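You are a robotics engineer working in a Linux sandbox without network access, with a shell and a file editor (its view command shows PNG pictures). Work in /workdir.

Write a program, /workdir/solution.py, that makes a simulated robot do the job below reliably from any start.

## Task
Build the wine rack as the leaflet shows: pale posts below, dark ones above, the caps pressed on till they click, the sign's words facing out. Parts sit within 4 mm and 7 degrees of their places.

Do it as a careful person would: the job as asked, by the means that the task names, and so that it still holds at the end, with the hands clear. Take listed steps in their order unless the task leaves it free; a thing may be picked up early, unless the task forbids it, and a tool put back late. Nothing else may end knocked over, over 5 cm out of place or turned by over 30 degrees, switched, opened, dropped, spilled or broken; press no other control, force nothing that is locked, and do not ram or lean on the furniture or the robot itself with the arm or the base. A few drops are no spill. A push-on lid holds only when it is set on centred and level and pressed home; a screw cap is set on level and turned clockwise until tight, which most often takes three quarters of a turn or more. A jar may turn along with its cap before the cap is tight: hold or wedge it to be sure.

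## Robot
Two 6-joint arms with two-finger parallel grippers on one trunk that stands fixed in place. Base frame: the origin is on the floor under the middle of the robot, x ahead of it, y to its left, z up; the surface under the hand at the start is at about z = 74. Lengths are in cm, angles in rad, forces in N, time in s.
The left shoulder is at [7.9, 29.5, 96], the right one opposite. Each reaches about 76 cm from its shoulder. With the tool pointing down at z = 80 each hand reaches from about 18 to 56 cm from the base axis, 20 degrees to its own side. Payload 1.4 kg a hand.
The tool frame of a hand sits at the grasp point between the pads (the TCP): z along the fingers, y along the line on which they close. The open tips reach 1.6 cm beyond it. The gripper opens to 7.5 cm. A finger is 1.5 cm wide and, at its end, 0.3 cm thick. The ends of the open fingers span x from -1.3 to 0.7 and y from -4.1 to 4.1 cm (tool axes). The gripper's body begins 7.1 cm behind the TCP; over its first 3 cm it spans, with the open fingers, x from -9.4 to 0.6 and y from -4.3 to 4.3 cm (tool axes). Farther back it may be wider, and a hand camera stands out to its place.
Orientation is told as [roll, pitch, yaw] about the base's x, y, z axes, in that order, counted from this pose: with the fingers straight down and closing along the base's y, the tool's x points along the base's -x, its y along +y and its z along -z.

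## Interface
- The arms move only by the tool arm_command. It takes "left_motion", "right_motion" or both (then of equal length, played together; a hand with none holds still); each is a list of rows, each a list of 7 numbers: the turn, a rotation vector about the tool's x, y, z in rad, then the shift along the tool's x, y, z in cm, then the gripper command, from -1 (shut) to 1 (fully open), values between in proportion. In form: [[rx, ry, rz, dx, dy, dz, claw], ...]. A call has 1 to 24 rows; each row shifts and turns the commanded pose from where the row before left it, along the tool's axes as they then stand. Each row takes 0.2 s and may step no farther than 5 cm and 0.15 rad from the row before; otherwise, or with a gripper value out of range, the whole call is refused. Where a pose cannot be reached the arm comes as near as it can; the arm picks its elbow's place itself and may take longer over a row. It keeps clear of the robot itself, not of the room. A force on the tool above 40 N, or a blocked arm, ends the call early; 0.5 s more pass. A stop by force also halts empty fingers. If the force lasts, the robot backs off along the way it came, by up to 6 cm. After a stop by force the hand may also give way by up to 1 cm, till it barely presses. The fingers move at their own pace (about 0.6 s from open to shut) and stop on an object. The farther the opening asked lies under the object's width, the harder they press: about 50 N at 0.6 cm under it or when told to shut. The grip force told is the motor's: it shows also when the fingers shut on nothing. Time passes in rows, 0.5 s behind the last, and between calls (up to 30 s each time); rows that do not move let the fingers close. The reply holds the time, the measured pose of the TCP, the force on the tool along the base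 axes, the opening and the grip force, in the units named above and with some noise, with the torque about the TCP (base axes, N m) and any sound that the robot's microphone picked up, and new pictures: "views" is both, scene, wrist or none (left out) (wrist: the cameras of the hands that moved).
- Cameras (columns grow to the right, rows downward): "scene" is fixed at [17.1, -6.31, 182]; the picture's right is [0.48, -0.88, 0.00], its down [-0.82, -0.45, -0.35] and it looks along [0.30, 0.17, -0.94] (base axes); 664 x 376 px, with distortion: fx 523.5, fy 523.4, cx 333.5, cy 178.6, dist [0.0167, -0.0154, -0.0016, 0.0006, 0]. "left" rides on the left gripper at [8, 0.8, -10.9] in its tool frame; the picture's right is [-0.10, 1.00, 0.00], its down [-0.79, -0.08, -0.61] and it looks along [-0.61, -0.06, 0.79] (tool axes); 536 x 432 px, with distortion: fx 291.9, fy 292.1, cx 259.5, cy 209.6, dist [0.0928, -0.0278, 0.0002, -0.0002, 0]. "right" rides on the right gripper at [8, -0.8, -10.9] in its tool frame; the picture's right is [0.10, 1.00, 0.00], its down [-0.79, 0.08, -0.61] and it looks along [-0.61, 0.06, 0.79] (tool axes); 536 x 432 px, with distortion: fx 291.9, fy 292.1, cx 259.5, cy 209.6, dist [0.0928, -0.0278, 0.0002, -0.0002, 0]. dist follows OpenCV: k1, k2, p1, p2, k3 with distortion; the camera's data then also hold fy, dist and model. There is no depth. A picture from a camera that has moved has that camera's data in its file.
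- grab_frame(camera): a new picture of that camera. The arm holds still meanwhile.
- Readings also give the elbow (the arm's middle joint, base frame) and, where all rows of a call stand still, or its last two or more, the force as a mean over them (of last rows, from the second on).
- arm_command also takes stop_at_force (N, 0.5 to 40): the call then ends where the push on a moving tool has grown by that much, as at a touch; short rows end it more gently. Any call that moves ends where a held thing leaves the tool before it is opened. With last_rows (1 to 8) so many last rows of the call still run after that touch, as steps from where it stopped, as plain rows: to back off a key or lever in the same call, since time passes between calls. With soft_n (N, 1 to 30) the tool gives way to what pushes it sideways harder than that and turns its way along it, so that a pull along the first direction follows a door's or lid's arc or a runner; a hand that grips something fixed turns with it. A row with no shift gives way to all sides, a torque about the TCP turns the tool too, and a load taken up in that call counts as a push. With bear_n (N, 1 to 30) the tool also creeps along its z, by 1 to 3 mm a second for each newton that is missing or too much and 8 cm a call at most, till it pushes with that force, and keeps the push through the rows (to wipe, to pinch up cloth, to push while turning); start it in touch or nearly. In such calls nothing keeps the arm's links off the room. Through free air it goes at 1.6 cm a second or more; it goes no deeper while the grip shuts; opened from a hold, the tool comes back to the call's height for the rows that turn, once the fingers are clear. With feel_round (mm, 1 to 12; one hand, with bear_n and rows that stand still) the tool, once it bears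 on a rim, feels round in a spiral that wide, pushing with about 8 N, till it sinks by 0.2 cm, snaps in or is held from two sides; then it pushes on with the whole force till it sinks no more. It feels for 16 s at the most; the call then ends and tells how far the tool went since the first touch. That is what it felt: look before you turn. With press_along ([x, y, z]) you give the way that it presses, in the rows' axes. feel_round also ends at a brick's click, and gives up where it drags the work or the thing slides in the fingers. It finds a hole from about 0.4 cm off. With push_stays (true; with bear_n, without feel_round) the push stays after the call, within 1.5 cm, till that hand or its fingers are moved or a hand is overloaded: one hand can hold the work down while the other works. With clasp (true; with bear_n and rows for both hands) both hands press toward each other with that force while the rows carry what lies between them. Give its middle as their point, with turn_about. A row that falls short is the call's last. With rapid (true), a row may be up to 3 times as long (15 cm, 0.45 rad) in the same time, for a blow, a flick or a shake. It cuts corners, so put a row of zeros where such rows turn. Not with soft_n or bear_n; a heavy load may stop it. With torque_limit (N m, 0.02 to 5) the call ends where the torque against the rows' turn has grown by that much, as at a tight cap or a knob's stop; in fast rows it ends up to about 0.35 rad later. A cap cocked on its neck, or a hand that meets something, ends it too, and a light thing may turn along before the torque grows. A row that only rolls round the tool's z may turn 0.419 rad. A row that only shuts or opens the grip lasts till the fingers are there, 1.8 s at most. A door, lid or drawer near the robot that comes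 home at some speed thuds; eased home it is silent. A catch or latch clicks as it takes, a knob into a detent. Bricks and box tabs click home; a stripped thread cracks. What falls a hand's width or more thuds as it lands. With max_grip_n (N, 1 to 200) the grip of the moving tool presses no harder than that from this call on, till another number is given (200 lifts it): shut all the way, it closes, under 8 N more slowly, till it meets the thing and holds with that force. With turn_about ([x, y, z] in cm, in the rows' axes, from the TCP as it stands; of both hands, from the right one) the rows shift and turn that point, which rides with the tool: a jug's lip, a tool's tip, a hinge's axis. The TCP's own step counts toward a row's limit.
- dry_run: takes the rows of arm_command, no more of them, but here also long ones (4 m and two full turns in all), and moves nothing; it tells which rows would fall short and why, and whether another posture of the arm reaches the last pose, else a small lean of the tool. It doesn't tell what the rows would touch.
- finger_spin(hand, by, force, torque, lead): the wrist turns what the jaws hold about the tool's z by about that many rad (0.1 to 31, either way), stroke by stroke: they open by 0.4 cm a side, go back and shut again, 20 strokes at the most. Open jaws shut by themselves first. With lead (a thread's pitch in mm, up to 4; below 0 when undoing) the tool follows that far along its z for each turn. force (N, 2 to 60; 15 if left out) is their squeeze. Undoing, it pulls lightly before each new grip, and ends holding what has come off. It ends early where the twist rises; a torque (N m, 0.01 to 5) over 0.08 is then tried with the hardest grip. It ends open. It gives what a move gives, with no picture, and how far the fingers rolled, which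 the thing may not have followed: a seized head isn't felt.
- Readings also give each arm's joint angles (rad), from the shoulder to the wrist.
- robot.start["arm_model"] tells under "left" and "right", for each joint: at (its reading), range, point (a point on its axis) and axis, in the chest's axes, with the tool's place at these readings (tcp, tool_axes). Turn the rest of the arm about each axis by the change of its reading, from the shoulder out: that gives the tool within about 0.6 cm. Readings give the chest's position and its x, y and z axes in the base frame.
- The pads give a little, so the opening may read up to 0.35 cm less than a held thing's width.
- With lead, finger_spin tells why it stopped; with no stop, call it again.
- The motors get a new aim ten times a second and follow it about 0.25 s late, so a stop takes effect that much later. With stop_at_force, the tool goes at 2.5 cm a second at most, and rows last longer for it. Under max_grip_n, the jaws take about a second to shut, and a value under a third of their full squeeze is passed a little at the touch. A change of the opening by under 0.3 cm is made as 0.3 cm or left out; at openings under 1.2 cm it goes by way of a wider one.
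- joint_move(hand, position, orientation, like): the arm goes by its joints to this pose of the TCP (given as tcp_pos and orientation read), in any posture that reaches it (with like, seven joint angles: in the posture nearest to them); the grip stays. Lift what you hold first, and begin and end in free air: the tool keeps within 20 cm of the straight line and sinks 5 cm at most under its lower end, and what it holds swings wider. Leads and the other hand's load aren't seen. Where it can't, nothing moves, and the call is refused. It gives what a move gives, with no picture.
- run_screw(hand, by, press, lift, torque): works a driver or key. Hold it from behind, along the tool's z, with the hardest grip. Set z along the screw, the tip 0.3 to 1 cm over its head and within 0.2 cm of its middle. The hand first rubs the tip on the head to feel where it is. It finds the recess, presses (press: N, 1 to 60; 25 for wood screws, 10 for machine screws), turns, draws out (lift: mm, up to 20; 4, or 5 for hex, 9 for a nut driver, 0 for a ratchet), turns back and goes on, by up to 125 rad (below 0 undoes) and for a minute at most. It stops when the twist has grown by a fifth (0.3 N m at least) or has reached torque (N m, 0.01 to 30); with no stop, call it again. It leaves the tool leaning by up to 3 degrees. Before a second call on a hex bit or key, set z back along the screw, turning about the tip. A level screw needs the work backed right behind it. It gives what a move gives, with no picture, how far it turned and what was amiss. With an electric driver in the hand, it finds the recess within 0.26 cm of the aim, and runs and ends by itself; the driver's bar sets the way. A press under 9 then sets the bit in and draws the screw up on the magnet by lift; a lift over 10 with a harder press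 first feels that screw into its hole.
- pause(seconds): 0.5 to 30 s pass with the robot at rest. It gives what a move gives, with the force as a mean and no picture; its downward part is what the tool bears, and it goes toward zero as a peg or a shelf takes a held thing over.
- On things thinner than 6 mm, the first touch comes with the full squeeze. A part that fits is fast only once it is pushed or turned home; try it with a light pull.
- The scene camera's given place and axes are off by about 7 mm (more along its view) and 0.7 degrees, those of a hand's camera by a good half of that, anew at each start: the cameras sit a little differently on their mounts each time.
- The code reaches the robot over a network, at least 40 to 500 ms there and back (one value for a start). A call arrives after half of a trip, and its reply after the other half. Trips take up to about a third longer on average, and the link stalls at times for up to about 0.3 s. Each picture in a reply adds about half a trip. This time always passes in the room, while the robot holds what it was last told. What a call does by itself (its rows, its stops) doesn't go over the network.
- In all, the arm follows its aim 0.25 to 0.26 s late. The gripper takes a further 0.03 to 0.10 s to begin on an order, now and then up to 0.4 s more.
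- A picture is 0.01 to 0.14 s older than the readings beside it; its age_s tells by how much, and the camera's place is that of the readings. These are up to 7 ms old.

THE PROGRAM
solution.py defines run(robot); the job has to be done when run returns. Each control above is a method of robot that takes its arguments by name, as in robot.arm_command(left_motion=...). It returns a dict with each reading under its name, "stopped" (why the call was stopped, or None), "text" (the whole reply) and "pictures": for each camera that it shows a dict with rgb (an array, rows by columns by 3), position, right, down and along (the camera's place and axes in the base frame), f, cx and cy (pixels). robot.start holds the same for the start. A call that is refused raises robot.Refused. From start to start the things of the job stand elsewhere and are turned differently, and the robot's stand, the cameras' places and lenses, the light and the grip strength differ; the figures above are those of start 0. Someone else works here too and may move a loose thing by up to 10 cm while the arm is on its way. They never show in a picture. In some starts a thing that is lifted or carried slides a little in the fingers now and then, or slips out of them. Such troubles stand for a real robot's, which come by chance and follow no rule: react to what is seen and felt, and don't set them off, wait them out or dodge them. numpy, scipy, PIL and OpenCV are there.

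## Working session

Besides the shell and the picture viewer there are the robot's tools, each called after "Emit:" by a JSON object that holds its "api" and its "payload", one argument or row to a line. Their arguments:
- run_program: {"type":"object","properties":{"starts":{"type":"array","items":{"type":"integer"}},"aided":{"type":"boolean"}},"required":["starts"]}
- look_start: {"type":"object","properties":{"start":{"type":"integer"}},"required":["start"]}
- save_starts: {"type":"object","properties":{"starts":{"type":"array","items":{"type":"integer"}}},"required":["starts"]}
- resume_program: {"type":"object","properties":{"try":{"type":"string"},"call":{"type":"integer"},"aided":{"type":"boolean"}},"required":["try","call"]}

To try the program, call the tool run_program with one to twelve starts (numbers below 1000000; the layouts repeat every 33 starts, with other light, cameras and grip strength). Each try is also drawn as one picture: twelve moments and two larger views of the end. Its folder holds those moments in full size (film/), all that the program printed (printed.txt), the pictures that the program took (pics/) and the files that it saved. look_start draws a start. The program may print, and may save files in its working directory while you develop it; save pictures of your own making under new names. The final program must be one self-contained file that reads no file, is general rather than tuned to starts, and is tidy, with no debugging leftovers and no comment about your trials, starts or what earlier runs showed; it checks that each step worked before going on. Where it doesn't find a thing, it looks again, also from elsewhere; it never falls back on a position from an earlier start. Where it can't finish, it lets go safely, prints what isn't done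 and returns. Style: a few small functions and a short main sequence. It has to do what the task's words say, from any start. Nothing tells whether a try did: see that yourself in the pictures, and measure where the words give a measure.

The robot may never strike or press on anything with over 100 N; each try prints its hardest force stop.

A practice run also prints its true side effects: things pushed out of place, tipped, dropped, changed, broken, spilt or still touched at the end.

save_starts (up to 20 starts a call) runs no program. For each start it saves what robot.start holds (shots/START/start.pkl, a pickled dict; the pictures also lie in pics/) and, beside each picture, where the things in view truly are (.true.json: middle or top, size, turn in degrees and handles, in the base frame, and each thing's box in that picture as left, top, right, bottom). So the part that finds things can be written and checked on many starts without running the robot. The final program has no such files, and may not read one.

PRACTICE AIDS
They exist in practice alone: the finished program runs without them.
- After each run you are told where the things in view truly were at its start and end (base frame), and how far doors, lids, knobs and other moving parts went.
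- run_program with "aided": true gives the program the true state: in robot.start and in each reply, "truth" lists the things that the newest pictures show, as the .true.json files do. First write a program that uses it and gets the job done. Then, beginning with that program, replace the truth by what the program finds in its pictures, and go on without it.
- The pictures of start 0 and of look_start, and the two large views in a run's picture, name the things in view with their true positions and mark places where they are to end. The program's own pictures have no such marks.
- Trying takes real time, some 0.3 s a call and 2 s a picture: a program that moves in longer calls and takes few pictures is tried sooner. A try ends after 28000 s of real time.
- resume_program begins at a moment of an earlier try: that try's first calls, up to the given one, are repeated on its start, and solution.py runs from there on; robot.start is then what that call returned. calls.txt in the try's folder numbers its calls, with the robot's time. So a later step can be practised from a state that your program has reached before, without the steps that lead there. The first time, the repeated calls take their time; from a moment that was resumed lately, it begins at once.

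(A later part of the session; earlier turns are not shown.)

```bash
cd /workdir && cat src/c_arm.py src/d_vision.py
```

```text
# ---------------------------------------------------------------- the arms

JOINTS = [0, 1, 3, 4, 5, 6]
# What is unknown of an arm: joint offsets, their drift with posture, sag under gravity, its stand.
OFFSET, DRIFT, SAG, STAND = (slice(6 * i, 6 * i + 6) for i in range(4))
ARM_DOUBT = np.r_[[0.04] * 6, np.radians([0.12, 0.12, 0.12, 0.15, 0.15, 0.15]),
                  0, 0.02, 0.02, 0.02, 0.02, 0, [0.7] * 3, [0.02] * 3]
FINGERTIP = np.array([0.64, 0, 1.6])
FINGER = np.array([(1.6, -0.7, 0.3), (-5.2, -8.2, 2.35), (-7.2, -9.4, 2.7)])  # z, the back edge's x, thickness


def gripper_pieces(gap):
    finger = np.array([(x, y + gap / 2, z) for z, back, thick in FINGER for x in (back, 0.65) for y in (0, thick)])
    return [finger, finger * [1, -1, 1]] + slab(-9.4, 0.6, -4.3, 4.3, -10.1, -6.3)


def finger_spheres():
    """Spheres (x, y, z, radius) that fill a shut finger."""
    for z in (1.15, 0.2, -1.0, -2.4, -4.0, -5.8):
        back, thick = (np.interp(-z, -FINGER[:, 0], FINGER[:, i]) for i in (1, 2))
        radius = max(0.45, thick / 2 + 0.1)
        for x in np.linspace(back + radius, 0.65 - radius, int((0.65 - back) / (1.7 * radius)) + 1):
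            yield x, thick / 2, z, radius


FINGER_SPHERES = np.array(list(finger_spheres()))
HAND_SPHERES = np.array([(x, y, -8.6, 2.0) for x in (-7.6, -4.4, -1.2) for y in (-2.6, 0, 2.6)]
                        + [(-4.4, 0, -12.5, 3.6), (1, 0, -13, 1), (3.5, 0, -13, 1), (6, 0, -13, 1), (9.1, 0, -12.3, 2.6)])


class Arm:
    """One arm: where its motors say it is, and where it truly is by the estimated errors."""

    def __init__(self, side, start):
        model = start["arm_model"][side]
        self.side, self.parent = side, None
        self.chest = shift(*start["chest position"])
        self.axes = unit(np.array(model["axis"], float)[JOINTS])
        self.pivots = apply(self.chest, np.array(model["point"])[JOINTS])
        self.rest, self.range = np.array(model["at"])[JOINTS], np.array(model["range"])[JOINTS]
        self.tool = self.chest @ pose(model["tcp"], Rot.from_matrix(np.array(model["tool_axes"]).T).as_rotvec())
        self.screws = np.zeros((6, 4, 4))
        for screw, axis, pivot in zip(self.screws, self.axes, self.pivots):
            screw[:3] = np.c_[skew(axis), np.cross(pivot, axis)]
        self.errors = np.zeros(len(ARM_DOUBT))
        self.read(start)
        self.aim, self.opening, self.load = self.q, self.gap, None

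    def read(self, reply):
        T = shift(*reply[self.side + "_tcp_pos"])
        T[:3, :3] = Rot.from_euler("xyz", reply[self.side + "_orientation"]).as_matrix()
        self.reading = T @ DOWN
        self.q = self.solve(self.reading, np.array(reply[self.side + "_joint angles"])[JOINTS], true=False)[0]
        self.gap = reply[self.side + "_finger_gap"]
        self.force = np.array(reply[self.side + "_wrist_force"])

    def chain(self, q):
        """The tool's pose, the joints' places and their axes for these joint angles."""
        a = (q - self.rest)[..., None, None]
        links = np.eye(4) + np.sin(a) * self.screws + (1 - np.cos(a)) * (self.screws @ self.screws)
        for i in range(1, 6):
            links[..., i, :, :] = links[..., i - 1, :, :] @ links[..., i, :, :]
        R = links[..., :3, :3]
        places = (R @ self.pivots[..., None])[..., 0] + links[..., :3, 3]
        return links[..., 5, :, :] @ self.tool, places, (R @ self.axes[..., None])[..., 0]

    def weights(self, q):
        """How much of the arm's weight bears on each joint, about 1 at most."""
        T, places, axes = self.chain(q)
        levers = (T[..., None, :3, 3] + 2 * places[..., 5:, :]) / 3 - places
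        return (levers[..., 0] * axes[..., 1] - levers[..., 1] * axes[..., 0]) / [1, 35, 30, 12, 12, 1]

    def true_chain(self, q):
        e = self.errors
        T, places, axes = self.chain(q + e[OFFSET] + e[DRIFT] + e[SAG] * self.weights(q))
        stand = self.chest @ pose(*np.split(e[STAND], 2)) @ inv(self.chest)
        return stand @ T, apply(stand, places), axes @ stand[:3, :3].T

    def world(self):
        return self.true_chain(self.q)[0]

    def spheres(self, q, gap=None, limbs_only=False):
        """Middles and radii of spheres that fill the arm and the hand."""
        T, places, _ = self.true_chain(q)
        fingers = FINGER_SPHERES + [0, (self.gap if gap is None else gap) / 2, 0, 0]
        hand = HAND_SPHERES[-5:] if limbs_only else np.vstack([fingers, fingers * [1, -1, 1, 1], HAND_SPHERES])
        limbs = [places[..., i, :] * (1 - t) + places[..., i + 1, :] * t for i in (1, 2) for t in np.arange(6) / 6]
        limbs = np.stack(limbs + [places[..., i, :] for i in (3, 4, 5)], -2)
        return np.concatenate([apply(T, hand[:, :3]), limbs], -2), np.r_[hand[:, 3], [4.5] * 13, 4, 4]

    def slopes(self):
        """How the tool moves with each of the errors."""
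        _, places, axes = self.true_chain(self.q)
        joints = np.c_[np.cross(places, axes), axes].T
        return np.c_[joints, joints, joints * self.weights(self.q), adjoint(self.chest)]

    def state(self):
        return self.errors

    def restore(self, errors, step):
        self.errors = errors + step

    def solve(self, T, q=None, true=True):
        """Joint angles that bring the tool to a pose (or to each of several), and whether they do."""
        if q is None:
            q = self.guess(T)
        q = np.broadcast_to(q, T.shape[:-2] + (6,))
        slack = 0.03 if true else -0.1
        for _ in range(30):
            now, places, axes = self.true_chain(q) if true else self.chain(q)
            turn = Rot.from_matrix(T[..., :3, :3] @ np.swapaxes(now[..., :3, :3], -1, -2)).as_rotvec()
            miss = np.concatenate([T[..., :3, 3] - now[..., :3, 3], 20 * turn], -1)
            if norm(miss).max() < 2e-3:
                break
            J = np.concatenate([np.cross(axes, now[..., None, :3, 3] - places), 20 * axes], -1)
            step = np.linalg.solve(J @ np.swapaxes(J, -1, -2) + 0.5 * np.eye(6), J @ miss[..., None])[..., 0]
            step /= np.maximum(1, np.abs(step).max(-1, keepdims=True) / 0.4)
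            q = np.clip(q + step, self.range[:, 0] + slack, self.range[:, 1] - slack)
        return q, norm(miss) < 0.02

    def guess(self, T):
        """The upright posture, swung toward a pose and rolled as it is."""
        def angles(T):
            out = T[..., :3, 3] - 15 * T[..., :3, 2] - self.pivots[0]
            swing = np.arctan2(out[..., 1], out[..., 0])
            return swing, wrap(np.arctan2(-T[..., 0, 1], T[..., 1, 1]) - swing)
        (swing, roll), (swing0, roll0) = angles(T), angles(self.tool)
        q = np.broadcast_to(self.rest, T.shape[:-2] + (6,)).copy()
        q[..., 0] += (swing - swing0) * self.axes[0, 2]
        q[..., 5] += (roll - roll0) * np.sign(self.axes[5, 2])
        return np.clip(q, *self.range.T)

    def rows(self, path):
        """arm_command rows that lead through these joint angles, and the angles at each row's end."""
        stops = [self.aim]
        for q in path:
            poses = self.chain(np.linspace(stops[-1], q, 9))[0]
            steps = twist(inv(poses[:-1]) @ poses[1:])
            count = 8 * max(norm(steps[:, :3]).max() / 4.5, norm(steps[:, 3:]).max() / 0.14)
            stops += list(np.linspace(stops[-1], q, int(count) + 2)[1:])
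        poses = self.chain(np.array(stops))[0]
        steps = twist(inv(poses[:-1]) @ poses[1:])
        return [[*map(float, s[3:]), *map(float, s[:3]), self.opening / 3.75 - 1] for s in steps], stops[1:]
# ---------------------------------------------------------------- pictures

# A colour is log(red/green), log(blue/green) and log(green), against the table's. For each surface:
# its paint, mean and spread, and how the first number goes with the third and the second with the first.
COLOURS = [(WOOD, (0.24, -0.38, -0.45), (0.04, 0.055, 0.35), (-0.08, -2.2)),
           (WOOD, (0.16, -0.28, -0.30), (0.03, 0.045, 0.30), (-0.10, -1.8)),
           (DARK, (0.31, -0.24, -1.10), (0.07, 0.045, 0.30), (-0.16, -1.2)),
           (DARK, (0.40, -0.31, -1.60), (0.10, 0.100, 0.40), (-0.20, -0.8)),
           (DARK, (0.58, -0.80, -2.20), (0.17, 0.350, 0.40), (-0.30, -0.2)),
           (BRASS, (0.28, -1.20, -0.60), (0.05, 0.250, 0.35), (-0.07, -5.0)),
           (BRASS, (0.42, -1.20, -1.20), (0.08, 0.300, 0.50), (-0.35, -0.2)),
           (BLUE, (-0.18, 0.19, -1.12), (0.04, 0.040, 0.30), (-0.05, -0.5)),
           (BLACK, (0.00, 0.00, -1.30), (0.04, 0.060, 0.35), (-0.05, -1.2)),
           (GREY, (0.00, 0.00, 0.00), (0.02, 0.025, 0.27), (-0.06, -1.3)),
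           (OTHER, (0.09, -0.10, -0.10), (0.03, 0.045, 0.28), (-0.07, -1.2)),
           (OTHER, (0.06, -0.13, -0.10), (0.02, 0.025, 0.25), (-0.05, -1.0)),
           (OTHER, (-0.19, -0.05, -0.15), (0.03, 0.040, 0.30), (0.10, 1.5))]
LOW, STEP, BINS = np.array([-0.4, -2.2, -3.0]), np.array([0.015, 0.025, 0.15]), np.array([94, 104, 27])


def colour_table():
    """The chance of each paint for every colour."""
    cells = LOW + STEP * np.indices(BINS).reshape(3, -1).T
    table = np.zeros((7, len(cells)), np.float32)
    for paint, mean, spread, slopes in COLOURS:
        off = cells - mean
        off[:, :2] -= off[:, [2, 0]] * slopes
        table[paint] += (1 + ((off / spread) ** 2).sum(1) / 4) ** -3.5 / np.prod(spread)
    return table / table.sum(0)


PAINTS = colour_table()


def log_colours(rgb):
    r, g, b = cv2.split(cv2.log(cv2.GaussianBlur(rgb.astype(np.float32), (0, 0), 0.8) + 2))
    return cv2.merge([r - g, b - g, g])


class Camera(Frame):
    """A hand's camera: its mount on the tool, its lens and its colour cast."""

    def __init__(self, arm, picture):
        axes = np.c_[picture["right"], picture["down"], picture["along"]]
        super().__init__(inv(arm.reading) @ pose(picture["position"], Rot.from_matrix(axes).as_rotvec()), arm)
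        self.size = picture["rgb"].shape[1::-1]
        self.focus, self.centre = np.array([picture["f"], picture["fy"]]), np.array([picture["cx"], picture["cy"]])
        K = np.vstack([np.c_[np.diag(self.focus), self.centre], [0, 0, 1]])
        self.lens = cv2.initUndistortRectifyMap(K, np.array(picture["dist"]), None, K, self.size, cv2.CV_32FC1)
        inside = cv2.remap(np.ones(self.size[::-1], np.uint8), *self.lens, cv2.INTER_NEAREST)
        self.outside = cv2.erode(inside, np.ones((5, 5)), borderValue=0) == 0
        self.white = None

    def balance(self, pictures):
        """Takes the table's colour as white: what is bright and has the hue of the grey gripper."""
        samples = []
        for picture in pictures:
            colours = log_colours(picture["rgb"])
            grey = colours[-60:-10, 180:350].mean((0, 1))
            colours = colours[:200:3, ::3].reshape(-1, 3)
            samples.append(colours[(norm(colours[:, :2] - grey[:2]) < 0.15) & (colours[:, 2] > grey[2] + 0.6)])
        self.white = np.median(np.vstack(samples), 0)

    def fingertip(self, pictures):
        """The pixel of the shut fingers' tip: the top of what stays dark in all pictures."""
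        green = [cv2.GaussianBlur(cv2.remap(p["rgb"][..., 1], *self.lens, cv2.INTER_LINEAR), (0, 0), 0.7)
                 for p in pictures]
        dark = cv2.connectedComponents((np.max(green, 0) < 0.7 * np.exp(self.white[2])).astype(np.uint8))[1]
        fingers = dark[:, 200:320] == dark[380, 260]
        top = fingers.any(1).argmax()
        return np.array([200 + np.flatnonzero(fingers[top + 2]).mean(), top - 0.5])

    def project(self, T, points):
        """Pixels and depths of points, for the camera standing at T."""
        local = (points - T[:3, 3]) @ T[:3, :3]
        return local[..., :2] / np.maximum(local[..., 2:], 0.1) * self.focus + self.centre, local[..., 2]


def sample(image, pixels):
    pixels = np.clip(pixels, -1e4, 1e4).astype(np.float32)
    return cv2.remap(image, pixels, None, cv2.INTER_LINEAR, borderMode=cv2.BORDER_REPLICATE)


class View:
    """One picture without its distortion, with the chance of each paint and what the arms hide."""

    def __init__(self, camera, picture, other):
        self.camera, self.q, self.T = camera, camera.parent.q, camera.world()
        self.rgb = cv2.remap(picture["rgb"].astype(np.float32), *camera.lens, cv2.INTER_CUBIC,
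                             borderMode=cv2.BORDER_REPLICATE).clip(0, 255)
        cell = np.clip((log_colours(self.rgb) - camera.white - LOW) / STEP + 0.5, 0, BINS - 1).astype(int)
        self.paint = PAINTS.take(cell @ [BINS[1] * BINS[2], BINS[2], 1], 1)
        self.blind = camera.outside.astype(np.uint8)
        for arm in (camera.parent, other):
            for piece in gripper_pieces(arm.gap):
                pixels, depth = camera.project(self.T, apply(arm.world(), piece))
                if depth.min() > 1:
                    cv2.fillConvexPoly(self.blind, cv2.convexHull(pixels.astype(np.int32)), 1)
        for point, radius in zip(*other.spheres(other.q, limbs_only=True)):
            pixel, depth = camera.project(self.T, point)
            if depth > radius + 1:
                cv2.circle(self.blind, pixel.astype(int).tolist(), int(1.2 * radius * camera.focus[0] / depth), 1, -1)
        self.blind = cv2.dilate(self.blind, np.ones((7, 7)))

    def outline(self, parts):
        """Points on the parts' outlines that should show as a change of colour."""
        T, size, pieces = self.camera.world(), np.array(self.camera.size), []
        for n, part in enumerate(parts):
            shape, W = part.shape, part.world()
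            pixels, depth = self.camera.project(T, apply(W, shape.points))
            low, high = (f.reduceat(np.c_[pixels, depth], shape.ends[:-1]) for f in (np.minimum, np.maximum))
            away = apply(W, shape.middles) - T[:3, 3]
            shown = (low[:, 2] > 2) & (high[:, :2] > 0).all(1) & (low[:, :2] < size).all(1) & ~part.covered()
            shown &= ~shape.level | (unit(away)[:, 2] < -0.3)
            for i in np.flatnonzero(shown):
                span = slice(shape.ends[i], shape.ends[i + 1])
                hull = cv2.convexHull(pixels[span].astype(np.float32), returnPoints=False)[:, 0]
                pieces.append((norm(away[i] * [1, 1, 1.3]) + shape.behind[i], n, shape.paints[i],
                               np.c_[pixels[span], shape.points[span]][np.r_[hull, hull[0]]]))
        if not pieces:
            return None
        _, owners, paints, rings = zip(*sorted(pieces, key=lambda piece: -piece[0]))
        drawn = np.full(size[::-1], -1, np.int32)
        for i, ring in enumerate(rings):
            cv2.fillConvexPoly(drawn, np.round(ring[:-1, :2] * 16).astype(np.int32), i, 8, 4)
        first, along = np.vstack([r[:-1] for r in rings]), np.vstack([np.diff(r, axis=0) for r in rings])
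        length = np.clip(norm(along[:, :2]), 1e-6, 400)
        reached = np.cumsum(length)
        marks = np.arange(1, reached[-1], 4.0)
        edge = np.searchsorted(reached, marks)
        points = first[edge, 2:] + along[edge, 2:] * (1 - (reached[edge] - marks) / length[edge])[:, None]
        normals = unit(along[edge, :2])[:, ::-1] * [1, -1]
        piece = np.repeat(np.arange(len(rings)), [len(r) - 1 for r in rings])[edge]
        owner, paints = np.array(owners)[piece], np.array(paints + (GREY,))
        worlds = np.array([part.world() for part in parts])
        pixels = self.camera.project(T, apply(worlds[owner], points[:, None])[:, 0])[0]

        def at(image, offset):
            x, y = np.clip(np.round(pixels + offset * normals), 0, size - 1).astype(int).T
            return image[y, x]
        paint, beyond = paints[piece], paints[at(drawn, 2)]
        keep = (at(drawn, -1.5) == piece) & (at(drawn, 2) < piece) & (at(self.blind, 0) == 0)
        keep &= (beyond != paint) & (paints[at(drawn, 3.5)] != paint)
        return Edges(self, parts, owner[keep], points[keep], normals[keep], paint[keep], beyond[keep])


class Edges:
    """Outline points of one view, and where along its normal each one is seen."""

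    def __init__(self, view, parts, owner, points, normals, paint, beyond):
        self.view, self.parts, self.owner, self.points = view, parts, owner, points
        self.normals, self.paint, self.beyond = normals, paint, beyond
        self.seen, self.good, self.reach = None, None, None

    def place(self):
        """The points' pixels, and how far these move along the normals with a motion of the part."""
        camera = self.view.camera
        T, worlds = camera.world(), np.array([part.world() for part in self.parts])
        X = apply(worlds[self.owner], self.points[:, None])[:, 0]
        pixels, depth = camera.project(T, X)
        push = np.c_[self.normals * camera.focus, -(self.normals * (pixels - camera.centre)).sum(1)]
        push = push / depth[:, None] @ T[:3, :3].T
        return pixels, np.c_[push, np.cross(X, push)]

    def search(self, reach):
        """Finds the step from each point's paint to another, within so many pixels."""
        view, pixels, rows = self.view, self.place()[0], np.arange(len(reach))

        def line(offsets):
            return pixels[:, None] + self.normals[:, None] * offsets[..., None]
        offsets = np.arange(-int(reach.max()) - 3, int(reach.max()) + 4.0)
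        chance = np.zeros((len(rows), len(offsets)))
        for paint in np.unique(self.paint):
            chance[self.paint == paint] = sample(view.paint[paint], line(offsets)[self.paint == paint])
        hidden = sample(view.blind, line(offsets))
        mean = ndimage.uniform_filter1d(chance, 3)
        step, offsets = (mean[:, 1:-5] - mean[:, 5:-1]) * (hidden[:, 3:-3] == 0), offsets[3:-3]
        share = np.abs(offsets) / reach[:, None]
        best = (step * np.exp(-0.5 * share ** 2) * (share <= 1)).argmax(1)
        fine = np.arange(-3, 3.1, 0.5)
        across = line(offsets[best, None] + fine)
        colours = sum(sample(view.rgb, across + self.normals[:, None, ::-1] * [s, -s]) for s in (-1, 0, 1)) / 3
        change = colours[:, -2:].mean(1) - colours[:, :2].mean(1)
        slope = np.einsum("nkc,nc->nk", colours[:, 2:] - colours[:, :-2], unit(change)).clip(0)
        slope = (slope - 0.4 * slope.max(1, keepdims=True)).clip(0) + 1e-6
        self.seen = line((offsets[best] + slope @ fine[1:-1] / slope.sum(1))[:, None])[:, 0]
        self.good, self.reach = (step[rows, best] > 0.3) & (share[rows, best] <= 1) & (norm(change) > 12), reach

    def misses(self):
        pixels, slopes = self.place()
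        return ((pixels - self.seen) * self.normals).sum(1), slopes
```

```bash
cd /workdir && cat src/e_scene.py src/f_find.py dev/wrap.py dev/survey.py tools/build.py tools/lib.py
```

```text
# ---------------------------------------------------------------- the estimate of arms, cameras and parts

RESTING = np.array([1, 1, 0.03, 0.002, 0.002, 0.05])  # doubt about a part on the table, for 1 cm
MODEL_DOUBT = np.diag([0.015] * 3 + [0.001] * 3) ** 2  # what one picture cannot tell of a part


class Scene:
    """A Kalman filter over the arms' errors, the cameras' mounts and the poses of all parts."""

    def __init__(self):
        self.slots, self.cov, self.parts = {}, np.zeros((0, 0)), []

    def doubt(self, node, spread):
        """Forgets how well a thing is known, and takes this spread instead."""
        if node not in self.slots:
            self.slots[node] = slice(len(self.cov), len(self.cov) + len(spread))
            self.cov = np.pad(self.cov, (0, len(spread)))
        own = self.slots[node]
        self.cov[own], self.cov[:, own] = 0, 0
        self.loosen(node, spread)

    def loosen(self, node, spread):
        own = self.slots[node]
        self.cov[own, own] += np.diag(np.square(spread))

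    def drift(self, arm, before):
        """An arm has moved: the part of its error that depends on the posture fades."""
        kept = np.exp(-norm(arm.q - before) / 0.8 - 0.03)
        fade = np.ones(len(self.cov))
        fade[self.slots[arm]][DRIFT] = kept
        self.cov *= np.outer(fade, fade)
        arm.errors[DRIFT] *= kept
        fresh = np.zeros(len(ARM_DOUBT))
        fresh[DRIFT] = ARM_DOUBT[DRIFT] * np.sqrt(1 - kept ** 2)
        self.loosen(arm, fresh)

    def slopes(self, node):
        """How a thing moves with each number of the estimate."""
        J = np.zeros((6, len(self.cov)))
        while node is not None:
            J[:, self.slots[node]] = node.slopes()
            node = node.parent
        return J

    def links(self, edges):
        """For each part in a view: its points, and how it moves against the camera."""
        camera = self.slopes(edges.view.camera)
        return [(edges.parts[n], edges.owner == n, self.slopes(edges.parts[n]) - camera)
                for n in np.unique(edges.owner)]

    def spread(self, edges):
        """By how many pixels each outline point may be off."""
        slopes, variance = edges.place()[1], np.zeros(len(edges.owner))
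        for _, own, J in self.links(edges):
            variance[own] = ((slopes[own] @ (J @ self.cov @ J.T)) * slopes[own]).sum(1)
        return np.sqrt(variance)

    def equations(self, matches, tolerance, ignore):
        H, b = np.zeros_like(self.cov), np.zeros(len(self.cov))
        for edges in matches:
            miss, slopes = edges.misses()
            scale = np.maximum(0.6, edges.reach * tolerance)
            weight = edges.good / (1 + (miss / scale) ** 2) ** 2 / (1.5 * scale) ** 2
            for part, own, J in self.links(edges):
                if part not in ignore:
                    weighted, frame = slopes[own].T * weight[own], part.slopes()
                    A = weighted @ slopes[own]
                    damp = J.T @ inv(np.eye(6) + A @ frame @ MODEL_DOUBT @ frame.T)
                    H, b = H + damp @ A @ J, b + damp @ weighted @ miss[own]
        return H, b

    def snapshot(self):
        return {node: node.state() for node in self.slots}, self.cov.copy()

    def restore(self, snapshot, step=None):
        states, self.cov = snapshot[0], snapshot[1].copy()
        for node, own in self.slots.items():
            node.restore(states[node], np.zeros(own.stop - own.start) if step is None else step[own])

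    def measure(self, J, miss, spread):
        """Takes in a measurement that the estimate misses by so much."""
        gain = self.cov @ J.T @ inv(J @ self.cov @ J.T + np.diag(np.square(spread)))
        self.restore(self.snapshot(), -gain @ miss)
        self.cov -= gain @ J @ self.cov

    def measure_mount(self, camera, pixel):
        """Sets a camera's mount by the pixel at which it sees the shut fingers' tip."""
        def tip(step):
            return camera.project(camera.T @ pose(step[:3], step[3:]), FINGERTIP)[0]
        J = np.zeros((2, len(self.cov)))
        J[:, self.slots[camera]] = np.transpose([(tip(e * 1e-3) - tip(-e * 1e-3)) / 2e-3 for e in np.eye(6)])
        if norm(tip(np.zeros(6)) - pixel) < 30:
            self.measure(J, tip(np.zeros(6)) - pixel, [1.0, 1.2])

    def fit(self, views, ignore=()):
        """Moves the estimate till the outlines lie on the pictures' edges.

        Gives for each part how many outline points should show, and how many of them do."""
        before, step, gain, tally = self.snapshot(), np.zeros(len(self.cov)), np.eye(len(self.cov)), {}
        for shrink in 0.45 ** np.arange(5):
            matches = [view.outline(self.parts) for view in views]
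            matches = [edges for edges in matches if edges is not None and len(edges.owner)]
            for edges in matches:
                edges.search(np.maximum(3, shrink * np.minimum(3 * self.spread(edges) + 2, 60)))
            for tolerance in (0.7, 0.35, 0.2):
                H, b = self.equations(matches, tolerance, ignore)
                gain = inv(np.eye(len(H)) + self.cov @ H)
                step = gain @ self.cov @ (H @ step - b)
                self.restore(before, step)
            if all(edges.reach.max() <= 4 for edges in matches):
                break
        self.cov = gain @ self.cov
        self.cov = (self.cov + self.cov.T) / 2
        for edges in matches:
            edges.view.T, edges.view.edges = edges.view.camera.world(), edges
            hit = edges.good & (np.abs(edges.misses()[0]) < 1.5)
            for part, own, _ in self.links(edges):
                tally[part] = tally.get(part, 0) + np.array([own.sum(), hit[own].sum()])
        return tally
# ---------------------------------------------------------------- finding parts in a plan of the table

CELL = 0.4
PLAN = np.stack(np.meshgrid(np.arange(8, 84, CELL), np.arange(-64, 84, CELL), indexing="ij"), -1)


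def plan_view(views, paint, height):
    """From -1 to 1: how much the views agree that there is this paint at this height over the table."""
    points = np.dstack([PLAN, np.full(PLAN.shape[:2], TABLE + height)])
    total, weights = 0, 1e-2
    for view in views:
        pixels, depth = view.camera.project(view.T, points)
        weight = (sample(view.blind, pixels) == 0) * (depth > 5) * (35 / norm(points - view.T[:3, 3])) ** 4
        total, weights = total + weight * (2 * sample(view.paint[paint], pixels) - 1), weights + weight
    return (total / weights).astype(np.float32)


# For each kind: its paint, the heights at which that shows, its half length and half width.
LOOKS = {"base": (DARK, [BOARD], 16, 9.85), "mat": (BLUE, [MAT], 10.4, 9), "rail": (WOOD, [0, 1.4], 15.6, 1.1),
         "pale post": (WOOD, [1.5, 3.5, 5.5, 7.5], 0.8, 0.8), "dark post": (DARK, [1.5, 3.5, 5.5, 7.5], 0.8, 0.8),
         "cap": (BRASS, [0.5, 1.6], 0.8, 0.8), "stand": (WOOD, [0.4], 4.5, 2.05), "sign": (BLACK, [2.2, 4.0], 3.2, 0.4)}


def footprint(points, T, half, margin=0.0):
    """How much of each cell lies within a rectangle."""
    local = (points - T[:2, 3]) @ T[:2, :2]
    return np.clip((np.add(half, margin) - np.abs(local)) / CELL + 0.5, 0, 1).prod(-1)


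def table_edges(views):
    """The table's front edge (x) and its right and left edges (y)."""
    other = plan_view(views, OTHER, 0) - plan_view(views, GREY, 0)
    xs, ys = PLAN[:, 0, 0], PLAN[0, :, 1]
    front = xs[np.cumsum(other[:, np.abs(ys - 10) < 45].mean(1) + 0.1)[xs < 35].argmax()]
    across = np.cumsum(other[(xs > front + 3) & (xs < front + 35)].mean(0))
    return front, ys[across[ys < -30].argmax()], ys[np.where(ys > 40, across, np.inf).argmin()]


def candidates(views, kind, taken, edges):
    """Places at which the pictures look like a part of this kind, the likeliest first."""
    paint, heights, *half = LOOKS[kind]
    plan = np.mean([plan_view(views, paint, h) for h in heights], 0)
    for part in taken:
        plan -= (plan + 1) * footprint(PLAN, part.world(), LOOKS[part.kind][2:], 0.5)
    reach = np.arange(-int((norm(half) + 2) / CELL), int((norm(half) + 2) / CELL) + 1) * CELL
    cells = np.stack(np.meshgrid(reach, reach, indexing="ij"), -1)
    yaws, scores = np.arange(0, np.pi, 0.8 / half[0]) if half[0] > 1 else [0.0], []
    for yaw in yaws:
        inner, near, far = (footprint(cells, flat(0, 0, 0, yaw), half, margin) for margin in (0, 0.6, 1.4))
        kernel = 0.6 * inner / inner.sum() - 0.4 * (far - near) / (far - near).sum()
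        scores.append(cv2.filter2D(plan, -1, kernel.astype(np.float32), borderType=cv2.BORDER_CONSTANT))
    score, turn = np.max(scores, 0), np.argmax(scores, 0)
    score[(PLAN[..., 0] < edges[0]) | (PLAN[..., 1] < edges[1]) | (PLAN[..., 1] > edges[2])] = -1
    while True:
        best = np.unravel_index(score.argmax(), score.shape)
        T = flat(*PLAN[best], TABLE, yaws[turn[best]])
        yield score[best], T
        score[footprint(PLAN, T, 2 * np.array(half)) > 0] = -1
# ---------------------------------------------------------------- development only
import pickle as _pickle, time as _time, traceback as _tb


class Recorder:
    def __init__(s, robot):
        s.robot, s.start, s.Refused, s.n, s.truth = robot, robot.start, robot.Refused, 0, {}
        s.out = open("log.pkl", "wb")
        s.save("start", {}, robot.start)

    def save(s, name, kw, reply):
        d = {k: v for k, v in reply.items() if k != "pictures"}
        d["pics"] = {}
        for c, p in (reply.get("pictures") or {}).items():
            f = f"my{s.n:03d}_{c}.png"
            cv2.imwrite(f, p["rgb"][..., ::-1])
            d["pics"][c] = {**{k: v for k, v in p.items() if k != "rgb"}, "file": f}
        s.last = reply
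        _pickle.dump((s.n, name, kw, d), s.out)
        s.out.flush()
        s.n += 1

    def __getattr__(s, name):
        def call(**kw):
            reply = getattr(s.robot, name)(**kw)
            s.save(name, kw, reply)
            return reply
        return call
def run(robot):
    robot = Recorder(robot)
    L, R = arms = [Arm(s, robot.start) for s in ("left", "right")]
    r = np.radians
    TOUR = [((34, 20, 98, -15, 5), (30, -30, 98, 0, -5)),
            ((38, 16, 98, -60, 15), (40, -32, 98, 0, 20)),
            ((32, 30, 99, -30, -3), (44, -28, 98, 50, 5)),
            ((30, 46, 98, 0, -5), (34, -4, 98, 15, 5)),
            ((40, 46, 98, 0, 20), (38, -2, 98, 60, 15)),
            ((42, 38, 98, 75, 10), (40, -14, 98, -45, 10))]
    for stop in TOUR:
        rows = {}
        for arm, (x, y, z, yaw, lean) in zip(arms, stop):
            q, ok = arm.solve(pointing((x, y, z), r(yaw), r(lean)))
            if not ok:
                print("unreachable", arm.side, x, y)
            arm.opening = 0.0
            rows[arm.side + "_motion"] = arm.rows([q])[0]
            arm.aim = q
        n = max(map(len, rows.values())) + 1
        rows = {k: v + [[0] * 6 + [-1]] * (n - len(v)) for k, v in rows.items()}
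        for i in range(0, n, 24):
            reply = robot.arm_command(**{k: v[i:i + 24] for k, v in rows.items()}, views="wrist" if i + 24 >= n else "none")
            if reply["stopped"]:
                print("STOP", reply["stopped"])
                return
    L.read(reply); R.read(reply)
    rows = {}
    for arm, y in zip(arms, (48, -40)):
        q, ok = arm.solve(pointing((24, y, 99), r(np.sign(y) * 30), 0))
        rows[arm.side + "_motion"] = arm.rows([q])[0][:24]
    n = max(map(len, rows.values()))
    robot.arm_command(**{k: v + [[0] * 6 + [-1]] * (n - len(v)) for k, v in rows.items()})
    robot.grab_frame(camera="scene")
import sys,glob
# build.py            -> final solution.py from src/
# build.py dev/x.py   -> src/ + dev/wrap.py + dev/x.py
parts=[open(f).read().rstrip('\n')+'\n' for f in sorted(glob.glob('/workdir/src/*.py'))]
if len(sys.argv)>1: parts+=[open('/workdir/dev/wrap.py').read()]+[open('/workdir/'+f).read() for f in sys.argv[1:] if f.endswith('.py')]
out='/workdir/solution.py'
open(out,'w').write('\n\n'.join(parts))
compile(open(out).read(),out,'exec'); print('built',sum(p.count('\n') for p in parts),'lines')
import glob,pickle,sys,os,time,json
for _f in sorted(glob.glob('/workdir/src/*.py')): exec(compile(open(_f).read(),_f,'exec'))
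sys.path.insert(0,'/workdir/tools')
from mont import mont
np.set_printoptions(precision=2,suppress=True,linewidth=170)
def load(run,pics=True):
    d=f'/workdir/runs/{run}'; L=[]
    with open(d+'/log.pkl','rb') as f:
        while True:
            try: n,name,kw,r=pickle.load(f)
            except EOFError: break
            r['pictures']={c:{**p,'rgb':cv2.imread(d+'/'+p['file'])[...,::-1].copy()} for c,p in r['pics'].items()} if pics else {}
            r.update(n=n,call=name,kw=kw); L.append(r)
    return L
def start(s): return pickle.load(open(f'/workdir/shots/{s}/start.pkl','rb'))
def draw(v,z=1,gain=1.3):
    im=cv2.resize(np.clip(v.rgb[...,::-1]*gain,0,255).astype(np.uint8),None,fx=z,fy=z,interpolation=cv2.INTER_CUBIC)
    e=getattr(v,'edges',None)
    if e is not None:
        px=e.place()[0]; m=e.misses()[0]
        for q,d,g in zip(px,m,e.good): cv2.circle(im,tuple(np.round((q+.5)*z-.5).astype(int).tolist()),1,(255,0,0) if not g else (0,255,0) if abs(d)<1 else (0,0,255),-1)
    return im
KIND={'rack base':'base','scalloped rail':'rail','pale post':'pale post','dark post':'dark post','slate sign':'sign','brass cap':'cap'}
def truths(L):
    T={}
    for d in L:
        for t in d.get('truth') or []:
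            if t['name'] in KIND: T[(t['name'],tuple(np.round(t['centre'][:2])))]=(KIND[t['name']],flat(*t['centre'][:2],t['foot_top_z'][0],np.radians(t['yaw'])))
    return list(T.values())
```

```bash
cd /workdir && cat tools/t1.py tools/t2.py tools/t4.py tools/feas.py tools/mont.py tools/viz.py; ls runs; cat runs/008_start0/printed.txt | head -50
```

```text
import sys; sys.path.insert(0,'/workdir/tools')
from lib import *
def setup(L):
    sc=Scene(); arms=[Arm(h,L[0]) for h in ('left','right')]; cams=[]
    for a in arms:
        c=Camera(a,L[0]['pictures'][a.side]); c.balance([d['pictures'][a.side] for d in L[:7]]); cams.append(c)
        sc.doubt(a,ARM_DOUBT); sc.doubt(c,[.3]*3+[.006]*3)
    return sc,arms,cams
def shot(sc,arms,cams,d):
    for a in arms:
        q=a.q; a.read(d); sc.drift(a,q)
    return [View(c,d['pictures'][c.parent.side],o) for c,o in zip(cams,arms[::-1])]
if __name__=='__main__':
  for s in map(int,sys.argv[1:]):
    L=load(f'008_start{s}'); sc,arms,cams=setup(L); tr=truths(L)
    b=Part(*[t for t in tr if t[0]=='base'][0]); sc.parts.append(b); sc.doubt(b,RESTING*[.1,.1,1,1,1,.1])
    ims=[]
    for i in (4,5,1,2,3,6,0):
        t=time.time(); V=shot(sc,arms,cams,L[i]); t1=time.time(); r=[list(sc.fit([v]).values()) for v in V]; print(i,r,round(t1-t,2),round(time.time()-t1,2))
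    for k,T in tr:
        if k!='base':
            p=Part(k,T); sc.parts.append(p); sc.doubt(p,RESTING*[.3,.3,1,1,1,.3])
    for i in range(1,7):
        t=time.time(); V=shot(sc,arms,cams,L[i]); r=sc.fit(V); print(i,[round(float(v[1]/v[0]),1) for v in r.values()],round(time.time()-t,2)); ims+=[draw(v) for v in V]
    print(np.array([twist(inv(T)@p.T)[[0,1,5]]*[1,1,57] for p,(k,T) in zip(sc.parts,sorted(tr,key=lambda t:t[0]!='base'))]).T)
    for a,c in zip(arms,cams): print(np.degrees(a.errors[OFFSET]),np.degrees(a.errors[SAG]),a.errors[STAND]*[1,1,1,57,57,57])
    mont(ims[::2]+ims[1::2],'/workdir/view/a.png',4,.85)
from t1 import *
ims=[]; D={}
for s in [0,2,3,4,7,12,13,15,23,29,30,32]:
    L=load(f'008_start{s}'); sc,arms,cams=setup(L); tr=truths(L)
    for c in cams: sc.measure_mount(c,c.fingertip([d['pictures'][c.parent.side] for d in L[1:7]]))
    b=Part(*[t for t in tr if t[0]=='base'][0]); sc.parts.append(b); sc.doubt(b,RESTING*[.1,.1,1,1,1,.1])
    for i in (4,5,1,2,3,6,0):
        V=shot(sc,arms,cams,L[i]); r=[list(sc.fit([v]).values()) for v in V]
    for k,T in tr:
        if k!='base':
            p=Part(k,T); sc.parts.append(p); sc.doubt(p,RESTING*[.1,.1,1,1,1,.2])
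    VV=[]
    for i in range(1,7):
        V=shot(sc,arms,cams,L[i]); r=sc.fit(V); VV+=V
    points=np.dstack([PLAN,np.full(PLAN.shape[:2],TABLE)]); tot=0; W=1e-3
    for v in VV:
        px,d=v.camera.project(v.T,points); w=((sample(v.blind,px)==0)*(d>5)*(35/norm(points-v.T[:3,3]))**6)[...,None]
        wb=np.exp(v.camera.white[2]+np.array([v.camera.white[0],0,v.camera.white[1]]))
        tot=tot+w*sample(v.rgb,px)/wb*170; W=W+w
    im=np.clip(tot/W,0,255).astype(np.uint8)[::-1,::-1,::-1]; im=cv2.resize(im,None,fx=1.6,fy=1.6)
    for x in range(10,84,10): cv2.line(im,(0,int((84-x)*4)),(12,int((84-x)*4)),(0,255,255)); cv2.putText(im,str(x),(12,int((84-x)*4)+4),0,.35,(0,255,255))
    for y in range(-60,84,10): cv2.putText(im,str(y),(int((84-y)*4)-8,300),0,.35,(0,255,255))
    for x in range(10,84,10):
        for y in range(-60,84,10): cv2.circle(im,(int((84-y)*4),int((84-x)*4)),1,(0,255,255),-1)
    cv2.putText(im,f's{s}',(40,25),0,.7,(0,255,255),2); ims.append(im)
    D[s]=dict(views=[(v.camera.parent.side,v.T,v.camera.white) for v in VV],parts=[(p.kind,p.T) for p in sc.parts])
mont(ims,'/workdir/view/a.png',3,1); pickle.dump(D,open('/workdir/view/D.pkl','wb'))
from t1 import *
D=pickle.load(open('/workdir/view/D.pkl','rb'))
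def views(s):
    L=load(f'008_start{s}'); sc,arms,cams=setup(L)
    for c in cams: sc.measure_mount(c,c.fingertip([d['pictures'][c.parent.side] for d in L[1:7]]))
    VV=[]
    for i in range(1,7): VV+=shot(sc,arms,cams,L[i])
    for v,(_,T,_) in zip(VV,D[s]['views']): v.T=T
    return VV,D[s]['parts']
if __name__=='__main__':
  for s in D:
    VV,tr=views(s); taken=[]; E=table_edges(VV); print('--',s,np.round(E,1))
    for kind,n in (('base',1),('mat',1),('rail',6),('pale post',4),('dark post',4),('cap',4),('stand',1),('sign',1)):
        t=time.time(); C=list(itertools.islice(candidates(VV,kind,[p for p in taken if p.kind not in('mat','stand')],E),n+2))
        P=np.array([T[:2,3] for k,T in tr if k==kind.replace('stand','sign')]+[[999,999]])
        print(' ',kind,' '.join(('| ' if i==n else '')+f'{sc:.2f}'+(f'({norm(P-T[:2,3]).min():.1f})' if len(P)>1 and i<n else '') for i,(sc,T) in enumerate(C)),end=';')
        taken+=[Part(kind,T) for _,T in C[:n]]
    print()
import sys; sys.path.insert(0,'/workdir/tools')
from lib import *
s=start(0); r=np.radians
L,R=[Arm(h,s) for h in ('left','right')]
xs=np.arange(28,50,2.); ys=np.arange(-10,24,2.)
def ok(arm,Ts):
    sh=Ts.shape[:-2]; q,o=arm.solve(Ts.reshape(-1,4,4))
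    o&=(q[:,2]>.25)&(abs(q[:,3])<1.48)
    return o.reshape(sh)
def at(B,G): return B[:,None]@np.array(G)[None]
out={}
for yaw in (-120,-105,-90,-75,-60,-45,-30,-15,0,15):
    B=np.array([flat(x,y,74,r(yaw)) for x in xs for y in ys])   # centre of the dowel rectangle
    res={}
    for name,lean in (('r30',(20,30)),('r38',(20,30,38))):
        res[name]=np.all([ok(L,at(B,[pointing((o,b,26.6+2.0),0,r(l)) for o in (-4.2,0) for l in lean])).any(1) for b in (-6,6)],0)
    def anylean(arm,a,b,z,leans):
        P=apply(B,[(a,b,z)])[:,0]; az=np.arctan2(P[:,1]-arm.pivots[0,1],P[:,0]-6)
        return ok(arm,np.array([[pointing(p,z_,r(l)) for l in leans] for p,z_ in zip(P,az)])).any(1)
    res['R45']=np.all([anylean(R,a,b,28.3,(30,45)) for a in (-14,14) for b in (-6,6)],0)
    res['R60']=np.all([anylean(R,a,b,28.3,(30,45,60)) for a in (-14,14) for b in (-6,6)],0)
    for nm,sg in (('near',-1),('far',1)):
        res[nm]=ok(R,at(B,[pointing((o,sg*9.8,6),f,r(l)) for o in (-1.5,1.5) for f in (0,np.pi) for l in (-15,0,20,35)])).any(1)
    out[yaw]=res
for group in ((-120,-105,-90,-75,-60),(-45,-30,-15,0,15)):
  print('      '+''.join(f'yaw {y:4d} y=22..-10          ' for y in group))
  for i in range(len(xs))[::-1]:
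    line=f'x={xs[i]:.0f}  '
    for yaw in group:
        res=out[yaw]
        for j in range(len(ys))[::-1]:
            k=i*len(ys)+j
            c='.'
            if res['r38'][k]: c='-'
            if res['r30'][k]: c='r'
            if res['r30'][k] and res['R60'][k]: c='o'
            if res['r38'][k] and not res['r30'][k] and res['R60'][k]: c='+'
            if res['r30'][k] and res['R45'][k]: c='#'
            line+=c
        line+=' '+''.join('nf'[m] if res[nm][i*len(ys)+7] else ' ' for m,nm in enumerate(('near','far')))+'        '
    print(line)
import sys, cv2, numpy as np
def mont(files, out, cols=3, scale=1.0, labels=None):
    ims=[cv2.imread(f) if isinstance(f,str) else f for f in files]
    ims=[cv2.resize(i,None,fx=scale,fy=scale,interpolation=cv2.INTER_CUBIC if scale>1 else cv2.INTER_AREA) for i in ims]
    h=max(i.shape[0] for i in ims); w=max(i.shape[1] for i in ims)
    rows=(len(ims)+cols-1)//cols
    M=np.zeros((rows*h,cols*w,3),np.uint8)
    for k,i in enumerate(ims):
        r,c=divmod(k,cols); M[r*h:r*h+i.shape[0],c*w:c*w+i.shape[1]]=i
        lab=labels[k] if labels else (files[k][-32:] if isinstance(files[k],str) else str(k))
        cv2.putText(M,lab,(c*w+3,r*h+14),cv2.FONT_HERSHEY_SIMPLEX,0.45,(0,255,255),1)
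    cv2.imwrite(out,M)
if __name__=='__main__':
    mont(sys.argv[4:],sys.argv[1],int(sys.argv[2]),float(sys.argv[3]))
import numpy as np, cv2, pickle, sys
from scipy.spatial.transform import Rotation as Rot
sys.path.insert(0,'/workdir/tools')
from mont import mont
def load(run):
    L=pickle.load(open(f'/workdir/runs/{run}/log.pkl','rb'))
    for d in L:
        for c,p in d['pics'].items(): p['rgb']=cv2.imread(f'/workdir/runs/{run}/'+p['file'])[...,::-1].copy()
    return L
def camT(p):
    R=np.stack([p['right'],p['down'],p['along']],1); u,_,v=np.linalg.svd(R); T=np.eye(4); T[:3,:3]=u@v; T[:3,3]=p['position']; return T
def proj(p,T,X):
    c=(np.atleast_2d(X)-T[:3,3])@T[:3,:3]; z=np.maximum(c[:,2],1e-3)
    x,y=c[:,0]/z,c[:,1]/z; r2=np.minimum(x*x+y*y,2.); k1,k2,p1,p2,k3=p['dist']; d=1+k1*r2+k2*r2*r2
    return np.c_[p['f']*(x*d+2*p1*x*y+p2*(r2+2*x*x))+p['cx'],p['fy']*(y*d+p1*(r2+2*y*y)+2*p2*x*y)+p['cy']]
003_start0
004_start0
005_start0
006_start0
006_start1
007_start1
008_start0
008_start12
008_start13
008_start15
008_start2
008_start23
008_start29
008_start3
008_start30
008_start32
008_start4
008_start7
```

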